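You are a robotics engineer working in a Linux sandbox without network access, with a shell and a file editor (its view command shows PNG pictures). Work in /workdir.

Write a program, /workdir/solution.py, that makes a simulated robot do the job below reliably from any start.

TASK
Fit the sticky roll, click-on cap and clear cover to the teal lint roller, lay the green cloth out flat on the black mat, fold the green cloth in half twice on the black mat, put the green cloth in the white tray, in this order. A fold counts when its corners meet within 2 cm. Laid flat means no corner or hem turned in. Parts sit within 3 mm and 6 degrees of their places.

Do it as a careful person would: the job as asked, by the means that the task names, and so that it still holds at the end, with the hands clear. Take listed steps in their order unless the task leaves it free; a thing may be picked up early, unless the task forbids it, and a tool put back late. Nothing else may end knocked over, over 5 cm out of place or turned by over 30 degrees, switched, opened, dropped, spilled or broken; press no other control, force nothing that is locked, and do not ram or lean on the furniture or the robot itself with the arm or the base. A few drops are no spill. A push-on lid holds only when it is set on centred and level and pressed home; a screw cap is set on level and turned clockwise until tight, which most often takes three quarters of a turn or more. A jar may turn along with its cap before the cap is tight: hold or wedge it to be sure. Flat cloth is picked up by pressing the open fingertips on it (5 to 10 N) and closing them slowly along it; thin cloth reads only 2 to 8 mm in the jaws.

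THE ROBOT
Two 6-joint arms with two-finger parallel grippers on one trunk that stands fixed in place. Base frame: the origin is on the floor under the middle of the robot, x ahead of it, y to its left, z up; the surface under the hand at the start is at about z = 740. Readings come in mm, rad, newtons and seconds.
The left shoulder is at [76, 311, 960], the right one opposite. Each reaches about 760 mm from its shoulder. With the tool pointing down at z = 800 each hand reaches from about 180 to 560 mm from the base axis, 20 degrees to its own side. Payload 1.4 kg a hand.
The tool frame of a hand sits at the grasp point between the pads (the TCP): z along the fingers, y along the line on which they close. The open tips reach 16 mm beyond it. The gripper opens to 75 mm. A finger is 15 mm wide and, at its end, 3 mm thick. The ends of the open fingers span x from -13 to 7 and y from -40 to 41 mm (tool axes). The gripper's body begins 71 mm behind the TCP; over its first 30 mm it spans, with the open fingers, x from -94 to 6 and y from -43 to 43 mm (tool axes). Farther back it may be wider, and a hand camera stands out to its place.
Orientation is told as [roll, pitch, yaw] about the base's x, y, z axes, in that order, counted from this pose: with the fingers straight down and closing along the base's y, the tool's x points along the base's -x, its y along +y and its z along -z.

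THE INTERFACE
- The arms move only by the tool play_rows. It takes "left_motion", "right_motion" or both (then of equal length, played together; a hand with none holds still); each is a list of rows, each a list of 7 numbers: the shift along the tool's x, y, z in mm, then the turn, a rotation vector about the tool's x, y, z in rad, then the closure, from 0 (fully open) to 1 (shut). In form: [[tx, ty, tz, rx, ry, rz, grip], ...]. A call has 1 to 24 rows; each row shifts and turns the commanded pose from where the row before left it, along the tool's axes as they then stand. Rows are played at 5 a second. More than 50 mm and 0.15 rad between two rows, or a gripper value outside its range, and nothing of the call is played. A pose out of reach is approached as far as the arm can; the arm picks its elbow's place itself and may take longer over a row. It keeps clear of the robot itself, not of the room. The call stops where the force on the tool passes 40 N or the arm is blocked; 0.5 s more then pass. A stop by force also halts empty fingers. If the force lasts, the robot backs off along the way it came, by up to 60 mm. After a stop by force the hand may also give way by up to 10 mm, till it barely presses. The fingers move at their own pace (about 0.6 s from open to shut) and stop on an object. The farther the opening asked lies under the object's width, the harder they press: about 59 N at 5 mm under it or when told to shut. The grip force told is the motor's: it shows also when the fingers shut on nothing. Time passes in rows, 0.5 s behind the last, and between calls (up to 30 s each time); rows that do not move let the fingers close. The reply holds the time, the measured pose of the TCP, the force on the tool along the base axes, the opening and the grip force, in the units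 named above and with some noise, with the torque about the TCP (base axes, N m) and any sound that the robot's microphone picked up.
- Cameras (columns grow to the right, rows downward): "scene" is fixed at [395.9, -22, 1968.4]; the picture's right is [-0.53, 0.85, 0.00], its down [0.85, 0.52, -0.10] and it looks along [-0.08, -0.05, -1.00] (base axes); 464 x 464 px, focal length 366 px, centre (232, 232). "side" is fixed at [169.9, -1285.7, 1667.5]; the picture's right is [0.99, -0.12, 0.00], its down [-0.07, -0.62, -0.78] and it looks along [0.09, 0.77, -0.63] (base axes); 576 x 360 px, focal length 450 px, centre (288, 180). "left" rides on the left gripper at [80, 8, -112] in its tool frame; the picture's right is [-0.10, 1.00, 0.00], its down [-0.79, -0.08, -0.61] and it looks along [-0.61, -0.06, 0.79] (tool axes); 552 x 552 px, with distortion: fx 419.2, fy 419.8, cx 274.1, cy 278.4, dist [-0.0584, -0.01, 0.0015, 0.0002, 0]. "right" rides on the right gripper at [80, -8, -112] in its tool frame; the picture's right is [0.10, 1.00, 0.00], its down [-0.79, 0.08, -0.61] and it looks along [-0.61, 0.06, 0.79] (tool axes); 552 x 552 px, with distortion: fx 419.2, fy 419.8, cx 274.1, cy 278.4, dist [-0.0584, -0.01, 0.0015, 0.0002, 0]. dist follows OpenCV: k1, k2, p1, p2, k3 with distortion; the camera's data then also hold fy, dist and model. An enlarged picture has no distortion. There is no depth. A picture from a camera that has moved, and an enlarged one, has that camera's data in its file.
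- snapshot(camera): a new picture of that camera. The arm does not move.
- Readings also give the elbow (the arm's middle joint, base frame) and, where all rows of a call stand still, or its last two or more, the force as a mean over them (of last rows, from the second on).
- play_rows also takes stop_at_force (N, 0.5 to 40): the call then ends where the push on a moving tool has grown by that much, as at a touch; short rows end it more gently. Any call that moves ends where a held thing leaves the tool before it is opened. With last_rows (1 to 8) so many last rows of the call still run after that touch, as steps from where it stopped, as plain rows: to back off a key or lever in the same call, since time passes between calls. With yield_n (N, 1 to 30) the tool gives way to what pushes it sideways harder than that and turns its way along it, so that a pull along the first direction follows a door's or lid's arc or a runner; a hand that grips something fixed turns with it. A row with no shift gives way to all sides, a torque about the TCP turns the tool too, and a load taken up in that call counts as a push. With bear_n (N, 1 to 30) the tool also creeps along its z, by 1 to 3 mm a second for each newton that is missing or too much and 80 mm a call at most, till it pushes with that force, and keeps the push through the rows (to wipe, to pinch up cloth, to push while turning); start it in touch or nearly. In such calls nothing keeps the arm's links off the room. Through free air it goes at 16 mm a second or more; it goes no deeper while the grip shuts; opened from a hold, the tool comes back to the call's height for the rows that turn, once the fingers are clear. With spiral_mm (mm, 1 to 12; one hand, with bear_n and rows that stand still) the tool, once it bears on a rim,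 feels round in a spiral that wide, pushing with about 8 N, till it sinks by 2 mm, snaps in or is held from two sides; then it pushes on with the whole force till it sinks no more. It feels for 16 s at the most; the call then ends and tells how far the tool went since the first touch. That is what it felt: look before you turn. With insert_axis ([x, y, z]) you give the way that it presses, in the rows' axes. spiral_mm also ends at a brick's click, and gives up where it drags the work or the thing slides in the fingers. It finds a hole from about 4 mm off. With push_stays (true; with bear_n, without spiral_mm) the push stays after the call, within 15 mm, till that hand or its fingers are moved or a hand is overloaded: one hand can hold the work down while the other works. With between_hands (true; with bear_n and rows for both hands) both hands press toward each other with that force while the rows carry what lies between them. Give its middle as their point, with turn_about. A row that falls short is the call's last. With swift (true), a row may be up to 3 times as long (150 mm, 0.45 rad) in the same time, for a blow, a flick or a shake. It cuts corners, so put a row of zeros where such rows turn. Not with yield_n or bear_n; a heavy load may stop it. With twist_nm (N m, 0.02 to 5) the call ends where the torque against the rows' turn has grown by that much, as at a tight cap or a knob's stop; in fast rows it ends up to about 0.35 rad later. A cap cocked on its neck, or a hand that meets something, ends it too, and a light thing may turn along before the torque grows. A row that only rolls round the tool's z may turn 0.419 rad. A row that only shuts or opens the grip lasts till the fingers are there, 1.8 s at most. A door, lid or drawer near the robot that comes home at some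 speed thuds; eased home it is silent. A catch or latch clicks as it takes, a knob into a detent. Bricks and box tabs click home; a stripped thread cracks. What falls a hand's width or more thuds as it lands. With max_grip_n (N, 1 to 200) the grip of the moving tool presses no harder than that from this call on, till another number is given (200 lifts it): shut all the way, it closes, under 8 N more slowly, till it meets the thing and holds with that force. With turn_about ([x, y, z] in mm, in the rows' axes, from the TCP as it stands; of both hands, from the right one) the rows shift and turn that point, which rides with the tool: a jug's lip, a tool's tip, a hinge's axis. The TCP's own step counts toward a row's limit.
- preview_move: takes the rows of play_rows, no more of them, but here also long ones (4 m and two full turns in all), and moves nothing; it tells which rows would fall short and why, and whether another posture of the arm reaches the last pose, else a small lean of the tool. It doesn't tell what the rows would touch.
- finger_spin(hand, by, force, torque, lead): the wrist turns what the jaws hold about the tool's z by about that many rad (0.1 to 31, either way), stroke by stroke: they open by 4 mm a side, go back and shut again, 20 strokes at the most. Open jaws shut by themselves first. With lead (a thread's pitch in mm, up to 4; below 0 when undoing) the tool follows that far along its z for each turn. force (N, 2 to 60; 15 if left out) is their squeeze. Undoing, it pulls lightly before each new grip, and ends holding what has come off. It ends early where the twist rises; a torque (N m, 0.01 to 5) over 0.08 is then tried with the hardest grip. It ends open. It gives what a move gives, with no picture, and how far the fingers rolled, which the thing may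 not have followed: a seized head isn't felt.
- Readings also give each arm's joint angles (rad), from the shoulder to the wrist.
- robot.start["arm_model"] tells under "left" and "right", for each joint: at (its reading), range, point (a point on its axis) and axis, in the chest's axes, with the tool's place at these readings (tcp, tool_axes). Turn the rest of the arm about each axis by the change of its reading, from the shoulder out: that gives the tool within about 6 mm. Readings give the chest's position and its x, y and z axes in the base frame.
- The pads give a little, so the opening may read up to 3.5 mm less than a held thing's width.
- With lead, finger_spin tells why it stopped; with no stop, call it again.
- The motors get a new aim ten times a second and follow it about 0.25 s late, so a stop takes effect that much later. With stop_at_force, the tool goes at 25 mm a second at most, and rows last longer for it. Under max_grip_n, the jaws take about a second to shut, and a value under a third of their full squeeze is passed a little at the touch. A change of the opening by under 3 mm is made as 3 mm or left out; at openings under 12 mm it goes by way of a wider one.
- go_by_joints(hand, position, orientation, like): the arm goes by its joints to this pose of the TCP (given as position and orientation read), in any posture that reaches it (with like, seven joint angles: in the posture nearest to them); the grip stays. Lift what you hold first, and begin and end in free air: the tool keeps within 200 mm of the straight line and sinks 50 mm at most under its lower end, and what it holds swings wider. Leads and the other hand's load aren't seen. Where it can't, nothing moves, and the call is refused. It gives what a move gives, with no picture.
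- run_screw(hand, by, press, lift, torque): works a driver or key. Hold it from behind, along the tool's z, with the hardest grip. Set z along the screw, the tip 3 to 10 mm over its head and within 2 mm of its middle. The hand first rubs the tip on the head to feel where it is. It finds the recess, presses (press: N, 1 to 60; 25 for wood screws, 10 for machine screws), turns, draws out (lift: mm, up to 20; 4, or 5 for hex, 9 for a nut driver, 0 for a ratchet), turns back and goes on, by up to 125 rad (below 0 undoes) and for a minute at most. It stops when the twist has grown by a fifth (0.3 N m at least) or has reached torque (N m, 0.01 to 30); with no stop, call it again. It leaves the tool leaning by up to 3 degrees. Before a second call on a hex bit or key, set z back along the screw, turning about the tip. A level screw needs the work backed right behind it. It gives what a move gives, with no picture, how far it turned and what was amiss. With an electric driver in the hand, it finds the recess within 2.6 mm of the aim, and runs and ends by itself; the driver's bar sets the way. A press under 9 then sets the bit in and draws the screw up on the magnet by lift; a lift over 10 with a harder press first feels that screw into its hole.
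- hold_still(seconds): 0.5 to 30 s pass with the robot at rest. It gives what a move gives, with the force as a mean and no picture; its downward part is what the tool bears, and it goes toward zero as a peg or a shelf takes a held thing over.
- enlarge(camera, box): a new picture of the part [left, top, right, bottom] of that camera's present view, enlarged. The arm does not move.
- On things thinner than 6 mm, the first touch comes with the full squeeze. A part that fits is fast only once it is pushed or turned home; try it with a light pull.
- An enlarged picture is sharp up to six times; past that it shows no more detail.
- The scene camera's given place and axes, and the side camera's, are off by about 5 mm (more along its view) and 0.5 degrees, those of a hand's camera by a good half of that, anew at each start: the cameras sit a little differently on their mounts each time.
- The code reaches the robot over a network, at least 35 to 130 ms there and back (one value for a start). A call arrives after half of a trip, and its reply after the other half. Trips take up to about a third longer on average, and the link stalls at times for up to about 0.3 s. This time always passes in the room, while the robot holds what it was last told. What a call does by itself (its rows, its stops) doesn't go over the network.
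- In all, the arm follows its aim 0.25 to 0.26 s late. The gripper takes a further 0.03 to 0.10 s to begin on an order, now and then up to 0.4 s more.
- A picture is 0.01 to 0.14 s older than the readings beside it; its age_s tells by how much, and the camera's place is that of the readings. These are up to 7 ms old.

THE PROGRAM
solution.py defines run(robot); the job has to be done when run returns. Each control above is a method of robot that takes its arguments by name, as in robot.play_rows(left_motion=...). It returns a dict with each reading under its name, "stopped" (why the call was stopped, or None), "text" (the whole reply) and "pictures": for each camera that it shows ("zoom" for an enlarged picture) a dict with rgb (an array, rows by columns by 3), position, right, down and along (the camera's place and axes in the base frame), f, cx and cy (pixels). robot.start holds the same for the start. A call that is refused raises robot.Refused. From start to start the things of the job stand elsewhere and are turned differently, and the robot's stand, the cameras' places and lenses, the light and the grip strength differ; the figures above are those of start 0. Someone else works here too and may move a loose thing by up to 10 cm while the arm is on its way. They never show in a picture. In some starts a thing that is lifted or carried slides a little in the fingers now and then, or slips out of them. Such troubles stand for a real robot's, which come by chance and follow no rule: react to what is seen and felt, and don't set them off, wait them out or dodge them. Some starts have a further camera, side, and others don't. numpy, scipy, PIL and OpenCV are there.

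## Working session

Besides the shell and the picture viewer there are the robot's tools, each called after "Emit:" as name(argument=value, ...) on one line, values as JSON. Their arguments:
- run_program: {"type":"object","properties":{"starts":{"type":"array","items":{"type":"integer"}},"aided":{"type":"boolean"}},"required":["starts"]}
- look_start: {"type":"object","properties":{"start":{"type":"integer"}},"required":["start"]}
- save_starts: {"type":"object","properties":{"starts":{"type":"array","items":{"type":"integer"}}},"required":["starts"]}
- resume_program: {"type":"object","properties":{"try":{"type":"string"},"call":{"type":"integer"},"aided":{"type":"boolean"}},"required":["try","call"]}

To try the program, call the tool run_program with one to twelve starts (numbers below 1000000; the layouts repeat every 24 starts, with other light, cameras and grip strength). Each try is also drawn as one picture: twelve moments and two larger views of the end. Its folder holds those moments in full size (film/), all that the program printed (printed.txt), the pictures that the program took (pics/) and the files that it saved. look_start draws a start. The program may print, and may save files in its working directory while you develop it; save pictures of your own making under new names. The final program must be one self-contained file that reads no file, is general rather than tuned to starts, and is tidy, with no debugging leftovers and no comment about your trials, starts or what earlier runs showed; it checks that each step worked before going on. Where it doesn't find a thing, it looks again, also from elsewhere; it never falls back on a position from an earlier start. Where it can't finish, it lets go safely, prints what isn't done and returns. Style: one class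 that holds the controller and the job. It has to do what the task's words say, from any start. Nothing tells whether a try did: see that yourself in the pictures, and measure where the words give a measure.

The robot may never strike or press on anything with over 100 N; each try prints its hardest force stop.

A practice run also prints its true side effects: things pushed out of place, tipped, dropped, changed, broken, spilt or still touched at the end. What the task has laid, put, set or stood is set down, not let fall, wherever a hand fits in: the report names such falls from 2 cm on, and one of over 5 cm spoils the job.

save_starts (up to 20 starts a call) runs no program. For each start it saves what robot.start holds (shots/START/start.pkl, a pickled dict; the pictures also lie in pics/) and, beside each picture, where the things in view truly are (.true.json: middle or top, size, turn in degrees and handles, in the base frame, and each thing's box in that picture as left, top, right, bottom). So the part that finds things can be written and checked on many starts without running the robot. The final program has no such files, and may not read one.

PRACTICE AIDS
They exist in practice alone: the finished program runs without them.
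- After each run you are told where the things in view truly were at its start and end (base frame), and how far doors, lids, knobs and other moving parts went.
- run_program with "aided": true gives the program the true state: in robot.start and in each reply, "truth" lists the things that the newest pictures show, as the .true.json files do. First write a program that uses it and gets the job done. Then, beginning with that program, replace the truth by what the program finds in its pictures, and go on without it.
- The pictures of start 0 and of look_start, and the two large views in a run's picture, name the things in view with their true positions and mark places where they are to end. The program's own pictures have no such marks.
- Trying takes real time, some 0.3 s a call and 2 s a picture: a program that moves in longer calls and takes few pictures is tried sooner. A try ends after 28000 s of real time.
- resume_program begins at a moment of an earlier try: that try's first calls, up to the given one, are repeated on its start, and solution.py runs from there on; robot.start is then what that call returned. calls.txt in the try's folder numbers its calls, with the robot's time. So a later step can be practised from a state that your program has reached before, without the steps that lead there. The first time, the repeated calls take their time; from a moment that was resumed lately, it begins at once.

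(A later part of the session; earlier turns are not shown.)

```bash
cd /workdir; cat src/e_cloth.py
```

```text
    # ------------------------------------------------------------ seeing cloth and tray

    def table_views(self):
        """Pictures of the table: from the scene camera, from the hands at several places, and from the side."""
        self.park()
        yield self.look("scene")
        for hand in HANDS:
            for x, y in ((420.0, 80.0), (420.0, 330.0), (350.0, 560.0)):
                if self.watch(hand, on_table([x, SIDE[hand] * y])):
                    yield self.look(hand)
            self.park(hand)
        if "side" in self.lens:
            yield self.look("side")

    def see_cloth(self):
        """The outline of the cloth, seen with the arms out of the way."""
        low, high = self.mat[:2] + TABLE_LOW, self.mat[:2] + TABLE_HIGH
        for view in self.table_views():
            outline = cloth_outline(view, low, high)
            if outline is not None:
                view = self.look(view["camera"], on_table(np.vstack([outline + shift for shift in 30.0 * SQUARE])))
                self.note_cloth(view)
                closer = cloth_outline(view, low, high)
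                self.view, self.outline = view, outline if closer is None else closer
                return self.outline
        raise Trouble("the cloth is not to be seen")

    def see_folded(self, heights, length, hidden, tolerance):
        """Check that the folded cloth is as long as given, half its side deep, and that its layers meet.

        `hidden` names the corners to check, near left (0) or right (1), with the places where lower layers
        were last seen to end. Returns the corners, and how far inside those checked the layers end at most.
        """
        outline = self.see_cloth()
        corners, stray = quadrangle(outline, self.view, heights)
        if stray > 14.0 or np.abs(side_lengths(corners) - [length, CLOTH_SIDE / 2 - 3.0] * 2).max() > 18.0:
            raise Trouble("the cloth is not neatly folded")
        lags = []
        for index, places in hidden.items():
            ways = cloth_axes(corners) * [[1], [2 * index - 1]]
            lower = np.maximum((np.reshape(places, (-1, 2)) - corners[index]) @ ways.T, 0.0)
            ends = np.vstack([layer_corners(self.view, outline, corners[index], ways), lower])
            if pdist(ends).max() > tolerance:
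                raise Trouble("the corners of the cloth lie %.0f mm apart" % pdist(ends).max())
            lags.append(ends[2:].max(axis=0).clip(0.0))
        return corners, lags

    def see_tray(self):
        """Find the tray within the right arm's reach, and keep clear of its rim."""
        for view in self.table_views():
            rough = find_tray(view, np.array([170.0, -900.0]), (760.0, 100.0), 4.0, 0.0)
            guess = self.tray if rough is None else rough
            if guess is None:
                continue
            view = self.look(view["camera"], around(guess, 155.0, 0.0, TRAY_RIM))
            closer = find_tray(view, guess[:2] - 160.0, guess[:2] + 160.0, 2.0, 0.7)
            if closer is not None or rough is not None:
                self.tray = rough if closer is None else closer
                rim = resampled(np.vstack([SQUARE, SQUARE[0]]), 49) * TRAY_SIDE / 2 @ turn(2, self.tray[2])[:2, :2].T
                self.obstacles["tray"] = [(*point, 3.0, TABLE + TRAY_RIM) for point in self.tray[:2] + rim]
                return
        raise Trouble("the tray is not to be seen")

    def see_lower_half(self, hand, near):
        """The outline of the cloth near a place, as the hand that is folding it sees it."""
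        outline = cloth_outline(self.look(hand), near - 150.0, near + 150.0, 1.0)
        if outline is None:
            raise Trouble("the lower half of the cloth is not to be seen")
        return outline

    # ------------------------------------------------------------ handling the cloth

    def least_tilt(self, hand, tip, yaws, wanted):
        """For each yaw the tilt nearest to a wanted one at which the fingertips get to a point."""
        tilts = deg(np.arange(-12, 46, 4))
        joints = self.joints_for(hand, tip_pose(tip, tool_pose(np.zeros(3), yaws[:, None], tilts)[..., :3, :3]))
        return tilts[(np.minimum(self.joint_room(joints), 0.1) - 0.01 * np.abs(tilts - wanted)).argmax(axis=1)]

    def carry_paths(self, hand, tips, yaws, tilts):
        """Joint angles that take the fingertips through points, leaning outward where the reach needs it."""
        out = bearing(hand, tips)
        upright = turn(2, -out) @ tool_pose(np.zeros(3), yaws, tilts)[..., :3, :3]

        def joints(leans):
            return self.joints_for(hand, tip_pose(tips, turn(2, out) @ turn(1, -leans) @ upright))

        leans = deg(np.arange(0, 76, 5))
        needed = leans[np.minimum(self.joint_room(joints(leans[:, None, None])), 0.07).argmax(axis=0)]
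        needed[:, 1:-1] = ndimage.uniform_filter1d(ndimage.maximum_filter1d(needed, 3), 3)[:, 1:-1]
        return joints(needed)

    def carry_options(self, hand, way, turns, opening):
        """Ways to pinch at the first station of a way and to carry along it, as (cost, joint path), best first.

        A station holds the place of the fingertips and how far the hand has got with its turn, from 0 to 1.
        `turns` lists the yaws at both ends that may be used, each pair with its cost.
        """
        way = resampled(way, FINE * (len(way) - 1) + 1)
        tips, progress = way[:, :3], way[:, 3]
        first, last, costs = np.tile(turns, (2, 1)).T
        wanted = np.repeat(deg([4, 24]), len(turns))[:, None]
        low, high = self.least_tilt(hand, tips[0], first, wanted), self.least_tilt(hand, tips[-1], last, wanted)
        paths = self.carry_paths(hand, tips, first[:, None] + np.outer(last - first, progress),
                                 low[:, None] + np.outer(high - low, progress))
        level = np.abs(self.pose_at(hand, paths[:, 0])[:, 2, 1]) < 0.02
        smooth = np.abs(np.diff(paths, axis=1)).max(axis=(1, 2)) < 0.8
        usable = level & smooth & (self.joint_room(paths).min(axis=1) > 0.02)
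        costs = costs + 0.4 * (np.abs(low) + np.abs(high)) + 3.0 * np.maximum(0.0, low - deg(24))
        paths, costs = paths[usable], costs[usable]
        gaps = self.clearance(hand, paths, ("table", "cloth", "arm"), opening).min(axis=1)
        costs = costs + np.maximum(0.0, 25.0 - gaps) / 30.0
        return [(costs[i], paths[i]) for i in np.argsort(costs) if gaps[i] > 8.0]

    def plan_carry(self, ways, turns, opening=PINCH):
        """The cost and the joint paths of the best way to carry with one hand or both, or None."""
        options = [self.carry_options(hand, ways[hand], turns[hand], opening)[:10] for hand in ways]
        for pair in sorted(itertools.product(*options), key=lambda pair: sum(cost for cost, _ in pair)):
            paths = {hand: path for hand, (_, path) in zip(ways, pair)}
            if len(paths) == 1 or self.arms_apart("left", paths["left"][::2], paths["right"][::2], opening).min() > 22.0:
                return sum(cost for cost, _ in pair), paths
        return None

    @staticmethod
    def edge_turns(hand, before, after, flip):
        """Yaws for holding an edge that turns from `before` to `after` (0 is along y), and their costs.

        The fingers best close across the edge, and must do so if the cloth is flipped over about it.
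        """
        across = -SIDE[hand] * np.pi / 2
        slants = SIDE[hand] * deg(np.array([0, 8, 15, 25, 45, -15, -30] + ([] if flip else [60, 75, 90, 105, 120])))
        endings = [(-1.0, 1.5), (-0.5, 2.2)] if flip else [(1.0, 0.5)]
        return np.vstack([np.column_stack([before + across + slants, after + across + share * slants, cost * np.abs(slants)])
                          for share, cost in endings])

    def held_point(self, hand, path, inward):
        """The point of the cloth that a pinch brings to the fingertips: that under the inner finger."""
        pose = self.pose_at(hand, path[0])
        return fingertips(pose)[:2] + PINCH / 2 * pose[:2, 1] * np.sign(pose[:2, 1] @ inward)

    def nudged(self, hand, path, shifts):
        """A joint path shifted over the table, as far as the arm reaches."""
        moved = self.joints_for(hand, shifted(self.pose_at(hand, path), np.insert(shifts, 2, 0.0, axis=-1)))
        return np.where(self.joint_room(moved)[:, None] > -0.05, moved, path)

    def set_grips(self, hands, widths, **options):
        self.play({hand: [self.aim[hand]] * len(widths) for hand in hands},
                  {hand: 1.0 - np.asarray(widths) / OPENING for hand in hands}, **options)

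    def touch_down(self, poses, force):
        """Bring the fingertips down at these poses, and press with them."""
        self.travel_together({hand: shifted(pose, 45.0 * UP) for hand, pose in poses.items()}, 20.0)
        if self.follow({hand: self.line_path(hand, [shifted(pose, 12.0 * UP)]) for hand, pose in poses.items()}, 100.0):
            raise Trouble("a hand met something on its way to the cloth")
        misses = {hand: (pose - self.pose(hand))[:3, 3] * [1, 1, 0] for hand, pose in poses.items()}
        self.follow({hand: self.line_path(hand, [shifted(pose, 0.7 * misses[hand])]) for hand, pose in poses.items()}, 60.0)
        self.press(poses, force)

    def press(self, hands, force):
        pushes = -force * np.outer([0.5, 1.0], UP)
        self.play({hand: self.motor_aims(hand, np.tile(self.goal[hand], (2, 1)), pushes) for hand in hands})

    def pinch(self, paths, opening=PINCH, slope=0.0):
        """Press the open fingertips on the cloth where the paths begin, and close them slowly.

        They slope down toward the cloth's edge by so much, so that one reaches the table beside a pile of layers.
        """
        middle, poses = self.outline.mean(axis=0), {}
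        for hand, path in paths.items():
            pose = self.pose_at(hand, path[0])
            outward = pose[:3, 1] * np.sign(pose[:2, 1] @ (pose[:2, 3] - middle))
            lean = (slope + RETRY_SLOPES[self.misses[hand] % len(RETRY_SLOPES)]) * np.cross(UP, outward)
            poses[hand] = tip_pose(fingertips(pose), Rotation.from_rotvec(lean).as_matrix() @ pose[:3, :3])
        self.set_grips(paths, [opening], max_grip_n=200)
        self.touch_down(poses, PINCH_FORCE)
        self.set_grips(paths, [0.0], max_grip_n=50)
        self.misses.update({hand: 0 if self.holds_cloth(hand) else self.misses[hand] + 1 for hand in paths})
        if not all(self.holds_cloth(hand) for hand in paths):
            raise Trouble("the fingers missed the cloth")

    def holds_cloth(self, hand):
        return self.grip[hand] > 0.99 and self.width(hand) > 1.0

    def carry(self, paths, first, last, speed):
        """Carry the cloth from one station of the paths to another."""
        stopped = self.follow({hand: path[FINE * first + 1:FINE * last + 1] for hand, path in paths.items()}, speed, 4)
        if stopped or not all(self.holds_cloth(hand) for hand in paths):
            raise Trouble("the cloth could not be carried: %s" % (stopped or "it slipped out of the fingers"))

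    def lift_off(self, hands):
        paths = {hand: self.line_path(hand, [shifted(self.goal_pose(hand), 55.0 * UP)]) for hand in hands}
        self.follow({hand: np.clip(path, JOINT_LOW, JOINT_HIGH) for hand, path in paths.items()}, 100.0)

    def release(self, hands, opening=PINCH):
        """Open the fingers slowly and lift them off the cloth."""
        self.set_grips(hands, [15.0, opening])
        self.lift_off(hands)

    def smooth_out(self, hands, outward, flap, pile):
        """Let go of an edge that lies on a pile so high, and stroke the flap that was held down and outward."""
        self.set_grips(hands, [15.0, PINCH])
        paths = {}
        for hand in hands:
            pose = self.goal_pose(hand)
            way = unit(pose[:3, 1] * [1, 1, 0]) * np.sign(pose[:2, 1] @ outward)
            start = on_table(fingertips(pose)) + PINCH / 2 * way + pile * UP
            stations = [start + flap * (ahead * way + height * UP) for ahead, height in STROKE]
            paths[hand] = np.clip(self.line_path(hand, tip_pose(np.array(stations), pose[:3, :3])), JOINT_LOW, JOINT_HIGH)
        self.follow(paths, 80.0)
        self.press(hands, PAT_FORCE)
        self.lift_off(hands)

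    def pat(self, hand, point, yaw):
        """Press the cloth flat at a point."""
        tilt = self.least_tilt(hand, on_table(point), np.array([yaw]), 0.0)[0]
        self.set_grips([hand], [15.0], max_grip_n=200)
        self.touch_down({hand: tip_pose(on_table(point) + 6.0 * UP, tool_pose(np.zeros(3), yaw, tilt)[:3, :3])}, PAT_FORCE)
        self.lift_off([hand])

    def put_cloth_down(self):
        """Lay down what is still held of the cloth, and open both hands."""
        shut = sorted((hand for hand in HANDS if self.grip[hand] > 0.99), key=self.holds_cloth)
        for hand in shut:
            if hand == shut[-1] and self.holds_cloth(hand) and self.pose(hand)[2, 3] > TABLE + 60.0:
                self.park(OTHER[hand])
                place = np.array([self.mat[0] - 60.0, self.mat[1] + 40.0, TABLE + 30.0])
                self.travel(hand, tool_pose(place, bearing(hand, place), deg(30)), ignore=("cloth",), speed=150.0)
            self.release([hand])

    # ------------------------------------------------------------ spreading the cloth

    def plan_drag(self, hand, point, middle):
        """A way to lift the cloth by one point, and to draw it out across the mat."""
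        x, y = max(self.mat[0] - 70.0, 400.0), max(self.mat[1] - 170.0, -250.0)
        places = [[*point, 2], [*point, 30], [*middle, 160], [*middle, 410],
                  [x, y, 410], [x, y + 110, 330], [x, y + 400, 25], [x, y + 420, 5]]
        way = np.column_stack([places + TABLE * UP, [0, 0, 0.2, 0.5, 1, 1, 1, 1]])
        slants = deg(np.arange(-90, 91, 15))
        turns = np.column_stack([bearing(hand, point) + slants, bearing(hand, places[-1]) + slants, np.abs(slants)])
        return self.plan_carry({hand: way}, {hand: turns})

    def draw_out(self, outline, anywhere):
        """Lift the cloth by an outlying corner, or by any point well inside it, and draw it out across the mat."""
        middle, tips = outline.mean(axis=0), sharp_points(outline, deg(30))
        merits = np.linalg.norm(outline[tips] - middle, axis=1) * (1.0 + 0.5 * squareness(outline)[tips])
        merits *= self.random.uniform(0.9, 1.0, len(tips)) * [self.novelty(outline[tip]) for tip in tips]
        corners = [inside(outline, tip, 26.0) for tip in tips[np.argsort(-merits)]]
        inner = [(middle + outline[index]) / 2 for index in self.random.integers(len(outline), size=12)]
        for point in inner + corners if anywhere else corners + inner:
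            plans = [plan for plan in (self.plan_drag(hand, point, middle) for hand in HANDS) if plan]
            if plans:
                paths = min(plans, key=lambda plan: plan[0])[1]
                self.tried = [point]
                self.pinch(paths)
                self.carry(paths, 0, 4, 220.0)
                self.carry(paths, 4, 7, 180.0)
                self.tried = [fingertips(self.pose(hand))[:2] for hand in paths]
                return self.release(paths)
        raise Trouble("the cloth is out of reach")

    def novelty(self, point):
        """Less than 1 for a point at which the cloth was held last."""
        return 0.7 if any(np.linalg.norm(point - tried) < 60.0 for tried in self.tried) else 1.0

    def plan_lay(self, left, right, flip):
        """A way to hang the cloth from two points of an edge, and to lay it out on the mat toward the robot."""
        swing = wrapped(np.pi / 2 - direction(left - right))
        if abs(swing) > deg(125):
            return None
        x, y = max(self.mat[0] - MAT_SIZE[0] / 2 + 36.0, 278.0), np.clip(0.0, self.mat[1] - 72.0, self.mat[1] + 72.0)
        middle = (left + right) / 2
        way = np.array([[*middle, 2, 0], [*middle, 30, 0], [*(middle + [480.0, y]) / 2, 335, 0.6]]
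                       + [[x + ahead, y, height, 1] for ahead, height in LAYING]) + [0, 0, TABLE, 0]
        angles = np.pi / 2 + swing * (way[:, 3] - 1.0)
        halves = np.linalg.norm(left - right) / 2 * np.column_stack([np.cos(angles), np.sin(angles), np.zeros((len(way), 2))])
        plan = self.plan_carry({hand: way + SIDE[hand] * halves for hand in HANDS},
                               {hand: self.edge_turns(hand, -swing, 0.0, flip) for hand in HANDS})
        return plan and (plan[0] + 0.3 * abs(swing), plan[1])

    def lay_out(self, outline):
        """Hang the cloth from the likeliest stretch of its hem and lay it out; returns whether there is one."""
        grips = [(merit * self.random.uniform(0.85, 1.0) * np.sqrt(self.novelty(first) * self.novelty(second)), first, second)
                 for merit, first, second in edge_grips(outline) if merit > 0.2]
        choices = []
        for merit, first, second in sorted(grips, key=lambda grip: -grip[0])[:14]:
            plans = [self.plan_lay(first, second, False), self.plan_lay(second, first, True)]
            choices += [(merit * np.exp(-0.1 * plan[0]), plan[1], first, second) for plan in plans if plan]
        if not choices:
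            return False
        _, paths, *self.tried = max(choices, key=lambda choice: choice[0])
        inward = (self.tried[1] - self.tried[0])[::-1] * [-1, 1]
        tips = {hand: fingertips(self.pose_at(hand, path))[:, :2] for hand, path in paths.items()}
        for hand in HANDS:
            toward = unit(tips[OTHER[hand]] - tips[hand])
            gathered = (self.held_point(hand, paths[hand], inward) - tips[hand][0]) @ toward[0]
            paths[hand][1:] = self.nudged(hand, paths[hand][1:], gathered * toward[1:])
        self.pinch(paths)
        self.carry(paths, 0, 3, 190.0)
        self.carry(paths, 3, 9, 70.0)
        self.carry(paths, 9, 11, 150.0)
        self.tried = [fingertips(self.pose(hand))[:2] for hand in paths]
        self.smooth_out(paths, [-1.0, 0.0], 22.0, 3.0)
        return True

    def on_mat(self, points):
        return np.all(np.abs((points - self.mat[:2]) @ turn(2, self.mat[2])[:2, :2]) < MAT_SIZE / 2 + 3.0)

    def spread(self):
        """Lay the cloth out flat on the mat, where it can be folded. Returns its corners."""
        most_open, in_vain = 0.0, 0
        for _ in range(30):
            try:
                self.put_cloth_down()
                outline = self.see_cloth()
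                corners, stray = quadrangle(outline, self.view)
                flat = stray < 9.5 and np.abs(side_lengths(corners) - CLOTH_SIDE).max() < 10.0
                if flat and self.on_mat(corners) and self.plan_first_fold(corners):
                    return corners
                share = area(outline) / CLOTH_SIDE ** 2
                in_vain = 0 if flat or share > most_open + 0.04 else in_vain + 1
                most_open = max(most_open, share)
                if share < 0.3 or in_vain > 2 or not self.lay_out(outline):
                    most_open = 0.0
                    self.draw_out(outline, stray < 15.0 and share < 0.6)
            except SETBACKS as setback:
                print("Trying again:", setback)
        raise Trouble("the cloth could not be laid flat")

    # ------------------------------------------------------------ folding the cloth

    def plan_first_fold(self, corners):
        """Joint paths that bring the far corners of the flat cloth onto the near ones, or None."""
        ahead, leftward = cloth_axes(corners)
        turns = {hand: self.edge_turns(hand, direction(ahead), direction(ahead), True)[:4] * [1, 1, 4] for hand in HANDS}
        for inset in (INSET, INSET + 6.0):
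            plan = self.plan_carry({hand: fold_arc(corners[far] - inset * ahead - INSET * SIDE[hand] * leftward,
                                                   corners[near] + (inset + 12.0) * ahead - INSET * SIDE[hand] * leftward, 1.0, 10.0)
                                    for hand, near, far in (("left", 0, 3), ("right", 1, 2))}, turns)
            if plan:
                return plan[1]
        return None

    def land(self, paths, targets):
        """Carry the cloth down the last stretch of a fold, so that the fingertips end at these places."""
        shares = np.clip((np.arange(5 * FINE + 1) - 4 * FINE) / (FINE / 2), 0.0, 1.0)
        shifts = {hand: targets[hand] - fingertips(self.pose_at(hand, path[-1]))[:2] for hand, path in paths.items()}
        self.carry({hand: self.nudged(hand, path, np.outer(shares, shifts[hand])) for hand, path in paths.items()}, 4, 5, 100.0)
        for hand in paths:
            self.settle(hand, shifted(self.pose(hand), np.append(targets[hand] - fingertips(self.pose(hand))[:2], 0.0)), 2.0)

    def first_fold(self, corners, tolerance):
        """Fold the far half of the cloth onto the near one with both hands. Returns what `see_folded` tells."""
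        paths, axes = self.plan_first_fold(corners), cloth_axes(corners)
        held = np.array([axes @ (self.held_point(hand, paths[hand], -axes[0]) - corners[far]) for hand, far in zip(HANDS, (3, 2))])
        self.pinch(paths)
        tips = np.array([fingertips(self.pose(hand))[:2] for hand in HANDS])
        self.carry(paths, 0, 4, 120.0)
        lower = np.array([farthest(self.see_lower_half(hand, corner), corner, SIDE[hand] * axes[1] - axes[0])
                          for hand, corner in zip(HANDS, corners)])
        if abs(np.linalg.norm(lower[0] - lower[1]) - CLOTH_SIDE) > 20.0:
            raise Trouble("the lower half of the cloth does not lie flat")
        leftward = unit(lower[0] - lower[1])
        ahead = leftward[::-1] * [1, -1]
        flaps = (CLOTH_SIDE - (tips - lower) @ ahead - held[:, 0]) / 2 - CREASE
        sideways = held[:, 1].mean() - STAGGER + np.array([1, -1]) * (np.linalg.norm(tips[0] - tips[1]) / 2 + 2.0)
        self.land(paths, dict(zip(HANDS, lower.mean(axis=0) + np.outer(flaps, ahead) + np.outer(sideways, leftward))))
        self.smooth_out(paths, -ahead, flaps.mean(), 6.0)
        self.tried = lower + CLOTH_SIDE / 2 * ahead
        return self.see_folded((3.0, 5.0, 12.0, 5.0), CLOTH_SIDE + 4.0, dict(enumerate(lower - 4.0 * ahead)), tolerance)

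    def second_fold(self, corners, lags, tolerance):
        """Fold the left half of the cloth onto the right one. Returns the new corners.

        The pinch drags and turns the lower half a little; what it gathers of it makes the flap longer.
        """
        ahead, leftward = axes = cloth_axes(corners)
        start, end = (corners[near] + 0.45 * (corners[far] - corners[near]) for near, far in ((0, 3), (1, 2)))
        way, yaw = fold_arc(start - WIDE_INSET * leftward, end + SPRING * leftward, 1.1, 16.0), direction(ahead)
        plan = self.plan_carry({"right": way}, {"right": np.array([[yaw, yaw, 0.0]])}, WIDE_PINCH)
        if plan is None:
            raise Trouble("the folded cloth is out of reach")
        self.pinch(plan[1], WIDE_PINCH, 0.045)
        held = axes @ (fingertips(self.pose("right"))[:2] - corners[0])
        self.carry(plan[1], 0, 4, 120.0)
        slant, drag = right_edge((self.see_lower_half("right", end) - corners[1]) @ axes.T)
        lower = corners[1] + [120.0 * slant - 1.0, drag + 1.5] @ axes
        flap = SPRING + (drag - 13.0) + 0.7 * (held[1] + 39.0)
        self.land(plan[1], {"right": lower + [held[0] + 2.0 + (lags[1][0] - lags[0][0]) / 2, flap] @ axes})
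        self.smooth_out(plan[1], -leftward, flap - 10.0, 12.0)
        self.pat("right", lower + 20.0 * (ahead + leftward), yaw + deg(50))
        return self.see_folded((4.0, 5.0, 16.0, 16.0), CLOTH_SIDE / 2, {1: [lower, lower + lags[1] @ axes]}, tolerance)[0]

    def stow(self, corners, tolerance):
        """Take the folded cloth where its four corners lie, and lay it into the tray.

        Both fingertips stand on the mat beside the corners, so that they sweep up every layer.
        """
        self.see_tray()
        depth, inward = 29.0, unit(np.sum(cloth_axes(corners), axis=0))
        diagonal = np.linalg.norm(corners[3] - corners[1])
        start, hanging, yaw = corners[1] + depth * inward, diagonal - depth, self.tray[2] + np.pi / 4
        back = np.array([np.cos(yaw), np.sin(yaw)])
        end = self.tray[:2] - (diagonal / 2 - depth + 2.0) * back
        way = np.array([[*start, 2, 0], [*start, 25, 0], [*(start + 0.5 * hanging * inward), 0.6 * hanging, 0],
                        [*(start + 0.7 * hanging * inward), hanging + 50, 0], [*(end + 0.95 * hanging * back), hanging + 50, 1],
                        [*(end + 0.9 * hanging * back), hanging + 5, 1], [*(end + 0.6 * hanging * back), 0.75 * hanging, 1],
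                        [*(end + 15.0 * back), 40, 1], [*end, TRAY_FLOOR + 10.0, 1]]) + [0, 0, TABLE, 0]
        plan = self.plan_carry({"right": way}, {"right": np.array([[direction(inward), yaw, 0.0]])})
        if plan is None:
            raise Trouble("the tray is out of reach")
        self.pinch(plan[1], OPENING)
        self.carry(plan[1], 0, 4, 150.0)
        self.carry(plan[1], 4, 8, 120.0)
        self.release(plan[1], 60.0)
        for ahead, leftward in ((-5.0, 42.0), (14.0, 14.0), (-4.0, -4.0)):
            self.pat("right", end + turn(2, self.tray[2])[:2, :2] @ [ahead, leftward], yaw)
        self.see_tray()
        corners = self.see_folded((10.0, 10.0, 18.0, 18.0), CLOTH_SIDE / 2, {1: []}, tolerance)[0]
        if np.abs((corners - self.tray[:2]) @ turn(2, self.tray[2])[:2, :2]).max() > TRAY_SIDE / 2:
            raise Trouble("the cloth is not all in the tray")

    def tidy_cloth(self):
        """Spread the cloth, fold it twice and stow it; begin anew if a step goes wrong."""
        for tolerance in MEETING:
            corners = self.spread()
            try:
                corners, lags = self.first_fold(corners, tolerance + 2.0)
                return self.stow(self.second_fold(corners, lags, tolerance), tolerance + 2.5)
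            except SETBACKS as setback:
                print("Trying again:", setback)
        raise Trouble("the cloth could not be folded and stowed")
```

```bash
cd /workdir; cat src/b_shape.py
```

```text
# ---------------------------------------------------------------- the cloth's outline

def cloth_outline(view, low, high, step=1.5):
    """The outline of the cloth on the table, counterclockwise with a point each mm, or None."""
    plan = plan_image(view, low, high, TABLE + 2.0, step)
    core = tinted(plan, view["cast"], "cloth")
    if core.sum() * step ** 2 < 2000.0:
        return None
    balanced = cv2.GaussianBlur(plan.astype(np.float32), (0, 0), 0.7) / np.exp(np.insert(view["cast"], 1, 0.0))
    green = balanced[..., 1] - balanced[..., [0, 2]].max(axis=2)
    patch = blobs(ndimage.binary_dilation(core, iterations=3) & (green > 0.4 * np.median(green[core])), 1)[0]
    contour = cv2.findContours(patch.astype(np.uint8), cv2.RETR_EXTERNAL, cv2.CHAIN_APPROX_NONE)[0][0][:, 0, ::-1]
    points = ndimage.gaussian_filter1d(low + step * contour, 1.5, axis=0, mode="wrap")
    points = np.vstack([points, points[0]])[::1 if area(points) > 0 else -1]
    way = np.append(0.0, np.cumsum(np.linalg.norm(np.diff(points, axis=0), axis=1)))
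    return np.column_stack([np.interp(np.arange(way[-1]), way, column) for column in points.T])


def cross(a, b):
    return a[..., 0] * b[..., 1] - a[..., 1] * b[..., 0]


def area(outline):
    return cross(outline, np.roll(outline, -1, axis=0)).sum() / 2


def direction(vectors):
    return np.arctan2(vectors[..., 1], vectors[..., 0])


def wrapped(angles):
    return (angles + np.pi) % (2 * np.pi) - np.pi


def bends(outline, near, far):
    """By how much the outline turns left at each point, judged by the stretches before and after it."""
    before = np.roll(outline, near, axis=0) - np.roll(outline, far, axis=0)
    after = np.roll(outline, -far, axis=0) - np.roll(outline, -near, axis=0)
    return wrapped(direction(after) - direction(before))


def sharp_points(outline, least):
    """Indices of the points at which the outline turns left sharply, by at least so much."""
    bend = bends(outline, 0, 12)
    return np.flatnonzero((bend == ndimage.maximum_filter1d(bend, 25, mode="wrap")) & (bend > least))


def straight_run(outline, index, sense):
    """How far the outline goes on from a corner, forward (1) or backward (-1), till it bends off."""
    points = outline[(index + sense * np.arange(430)) % len(outline)]
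    headings = direction(points[12:] - points[:-12])
    for length in range(20, 400):
        if (abs(wrapped(headings[length] - headings[length - 14])) > deg(25)
                or abs(wrapped(headings[length] - direction(points[40] - points[4]))) > deg(35)):
            return length + 4
    return 400


def squareness(outline):
    """How much each point of the outline looks like a corner of the cloth lying flat, from 0 to 1."""
    close, wide = bends(outline, 3, 15) - deg(88), bends(outline, 4, 45) - deg(90)
    return np.exp(-(close / deg(25)) ** 2 - (wide / deg(30)) ** 2)


def inside(outline, index, depth):
    """The point that lies so far inside the outline at a corner or on an edge."""
    before, here, after = outline[(index + np.array([-35, 0, 35])) % len(outline)]
    tangents = unit([here - before, after - here])
    normals = tangents[:, ::-1] * [-1, 1]
    return here + depth * normals.sum(axis=0) / max(1.0 + normals[0] @ normals[1], 0.6)


def edge_grips(outline):
    """Pairs of points on straight stretches that begin at a square corner, as (merit, first, second).

    The points go counterclockwise. Two corners that lie a side of the cloth apart have a merit over 1.
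    """
    square, sharp, grips = squareness(outline), sharp_points(outline, deg(45)), []
    for first, second in itertools.permutations(sharp, 2):
        chord = np.linalg.norm(outline[second] - outline[first])
        if abs(chord - CLOTH_SIDE) < 22.0 and (second - first) % len(outline) < 1.06 * chord:
            merit = 2.0 * np.sqrt(square[first] * square[second]) * np.exp(-((chord - CLOTH_SIDE) / 25.0) ** 2)
            grips.append((merit, inside(outline, first, INSET), inside(outline, second, INSET)))
    for corner, sense in itertools.product(sharp, (1, -1)):
        straight = straight_run(outline, corner, sense)
        for run in np.unique(np.minimum(straight, [215, 280])) if straight > 135 else ():
            points = [inside(outline, corner, INSET), inside(outline, corner + sense * (run - 36), INSET)]
            grips.append((square[corner] * run / 320, *points[::sense]))
    return grips


def parallax(view, points, height):
    """The way from where points appear on the table to where they are, if they lie so high over it."""
    eye = view["pose"][:3, 3]
    return (eye[:2] - points) * height / (eye[2] - TABLE)


def quadrangle(outline, view, heights=(0.0, 0.0, 0.0, 0.0)):
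    """The corners (near left, near right, far right, far left) of four straight sides fitted to an outline.

    `heights` tells how high over the table the near, right, far and left side are seen.
    Also returns by how much the outline strays from the sides or misses a corner.
    """
    box = cv2.boxPoints(cv2.minAreaRect(outline.astype(np.float32))).astype(float)
    box = box[np.argsort((direction(box - box.mean(axis=0)) - np.pi / 2) % (2 * np.pi))]
    ends = [np.argmax(outline @ (corner - box.mean(axis=0))) for corner in box]
    middles, normals, lowered, stray = [], [], [], 0.0
    for start, end, height in zip(ends, np.roll(ends, -1), heights):
        side = outline[(start + np.arange((end - start) % len(outline) + 1)) % len(outline)]
        side = side + parallax(view, side, height)
        inner = side[len(side) // 20:len(side) - len(side) // 20]
        middles.append(inner.mean(axis=0))
        normals.append(np.linalg.eigh((inner - middles[-1]).T @ (inner - middles[-1]))[1][:, 0])
        stray = max(stray, np.abs((inner - middles[-1]) @ normals[-1]).max())
        lowered.append(side)
    offsets, lowered = np.sum(np.multiply(middles, normals), axis=1), np.vstack(lowered)
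    corners = np.array([np.linalg.lstsq([normals[i - 1], normals[i]], offsets[[i - 1, i]], rcond=None)[0] for i in range(4)])
    return corners, max(stray, np.linalg.norm(lowered[:, None] - corners, axis=2).min(axis=0).max())


def side_lengths(corners):
    return np.linalg.norm(np.roll(corners, -1, axis=0) - corners, axis=1)


def cloth_axes(corners):
    """The ways ahead and to the left along the sides of a quadrangle."""
    return unit([corners[2] + corners[3] - corners[0] - corners[1], corners[0] + corners[3] - corners[1] - corners[2]])


def farthest(outline, near, way):
    """The point of an outline that lies farthest along a way, and not far aside of a place."""
    return outline[np.argmax(outline @ way - 0.2 * np.abs(cross(way, outline - near)))]


def right_edge(outline):
    """Slope and place of the right edge of an outline given from its near right corner, which may be out of sight."""
    lengths = np.arange(30.0, 131.0, 2.0)
    edge = np.array([outline[np.abs(outline[:, 0] - length) < 1.0, 1].min() for length in lengths])
    return np.polyfit(lengths, edge, 1)[0], edge[:15].mean()


def find_tray(view, low, high, step, shine):
    """Place and turn (x, y, yaw) of the tray, or None: a square of edges along a thin bright rim.

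    `shine` is the weight of the rim, which shows well only in an enlarged picture.
    """
    plan = plan_image(view, low, high, TABLE + TRAY_RIM, step)
    field, grey = edge_field(plan, 1.5), np.log(plan.astype(np.float32).mean(axis=2) + 12.0)
    bright = np.tanh((cv2.GaussianBlur(grey, (0, 0), 1.0 / step) - cv2.medianBlur(grey, 5)) / 0.04)
    bare = ~ndimage.binary_dilation(tinted(plan, view["cast"], "cloth"), iterations=3)
    grid, best = np.moveaxis(np.mgrid[-144:145:step, -144:145:step], 0, -1), (0.45 - 0.35 * shine, None)
    for yaw in deg(np.arange(-44, 46, 2)):
        scores = []
        for facing in yaw + np.arange(4) * np.pi / 2:
            across, along = np.moveaxis(grid @ turn(2, facing)[:2, :2], -1, 0)
            rim = np.exp(-((across - TRAY_SIDE / 2) / (1.25 * step)) ** 2) * (np.abs(along) < 0.42 * TRAY_SIDE)
            signs = bare * (shine * bright + (1.0 - shine) * field @ [-np.cos(2 * facing), np.sin(2 * facing)])
            scores.append(cv2.filter2D(np.float32(signs), -1, np.float32(rim / rim.sum()), borderType=cv2.BORDER_CONSTANT))
        score = (np.mean(scores, axis=0) + np.min(scores, axis=0)) / 2
        if score.max() > best[0]:
            best = score.max(), np.append(low + step * np.array(np.unravel_index(score.argmax(), score.shape)), yaw)
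    return best[1]


def fold_arc(start, end, rise, last_height):
    """The way of the fingertips that turn a half of the cloth over from one point to another."""
    shares = np.array([0.0, 0.0, 0.3, 0.55, 0.85, 1.0])
    heights = np.array([0.0, 0.0, 0.33, 0.38, 0.2, 0.0]) * rise * np.linalg.norm(end - start)
    heights += TABLE + np.array([2.0, 20.0, 2.0, 2.0, 2.0, last_height])
    return np.column_stack([start + np.outer(shares, end - start), heights, shares])


def tip_pose(tips, rotation):
    """The tool with the middle between its fingertips at a point."""
    return make_pose(tips - rotation @ [1.5, 0.0, TIP], rotation)


def fingertips(pose):
    return transform(pose, [[1.5, 0.0, TIP]])[..., 0, :]


def hem_depth(view, outline, corner, along, inward):
    """How far inward of a corner the top layer ends: its hem is the innermost sharp line, or else the outline."""
    lengths, depths, slopes = np.arange(12.0, 42.0), np.arange(-14.0, 70.0, 0.5), np.linspace(-0.45, 0.45, 19)
    local = (outline - corner) @ np.array([along, inward]).T
    border = np.array([local[np.abs(local[:, 0] - length) < 1.0, 1].min(initial=40.0) for length in lengths])
    across = np.maximum(depths[:, None] + slopes[:, None, None] * (lengths - lengths[0]), border + 3.5)
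    points = corner + lengths[:, None] * along + across[..., None] * inward
    profiles = sample(brightness(view, 0.0), project(view, np.insert(points, 2, TABLE + 2.0, axis=-1)), 0.0).mean(axis=2)
    fine, broad = (ndimage.gaussian_filter1d(profiles, width, order=1) for width in (1.3, 5.0))
    lines = np.abs(fine - broad).max(axis=0)
    peaks = (lines == ndimage.maximum_filter1d(lines, 13)) & (lines > 3.0 * np.median(lines[depths > 20.0]))
    return (depths[peaks][-1] if peaks.any() else border[0]) + parallax(view, corner, 5.0) @ inward


def layer_corners(view, outline, corner, ways):
    """Where layers are seen to end at a corner of the folded cloth, measured along the two ways of its sides."""
    near = outline[np.argsort(np.linalg.norm(outline - corner, axis=1))[:90]]
    steps = near[np.argmin(near @ (ways + 0.45 * ways[::-1]).T, axis=0)]
    top = [hem_depth(view, outline, corner, along, inward) for inward, along in (ways, ways[::-1])]
    return np.vstack([(steps - corner) @ ways.T, top])
```

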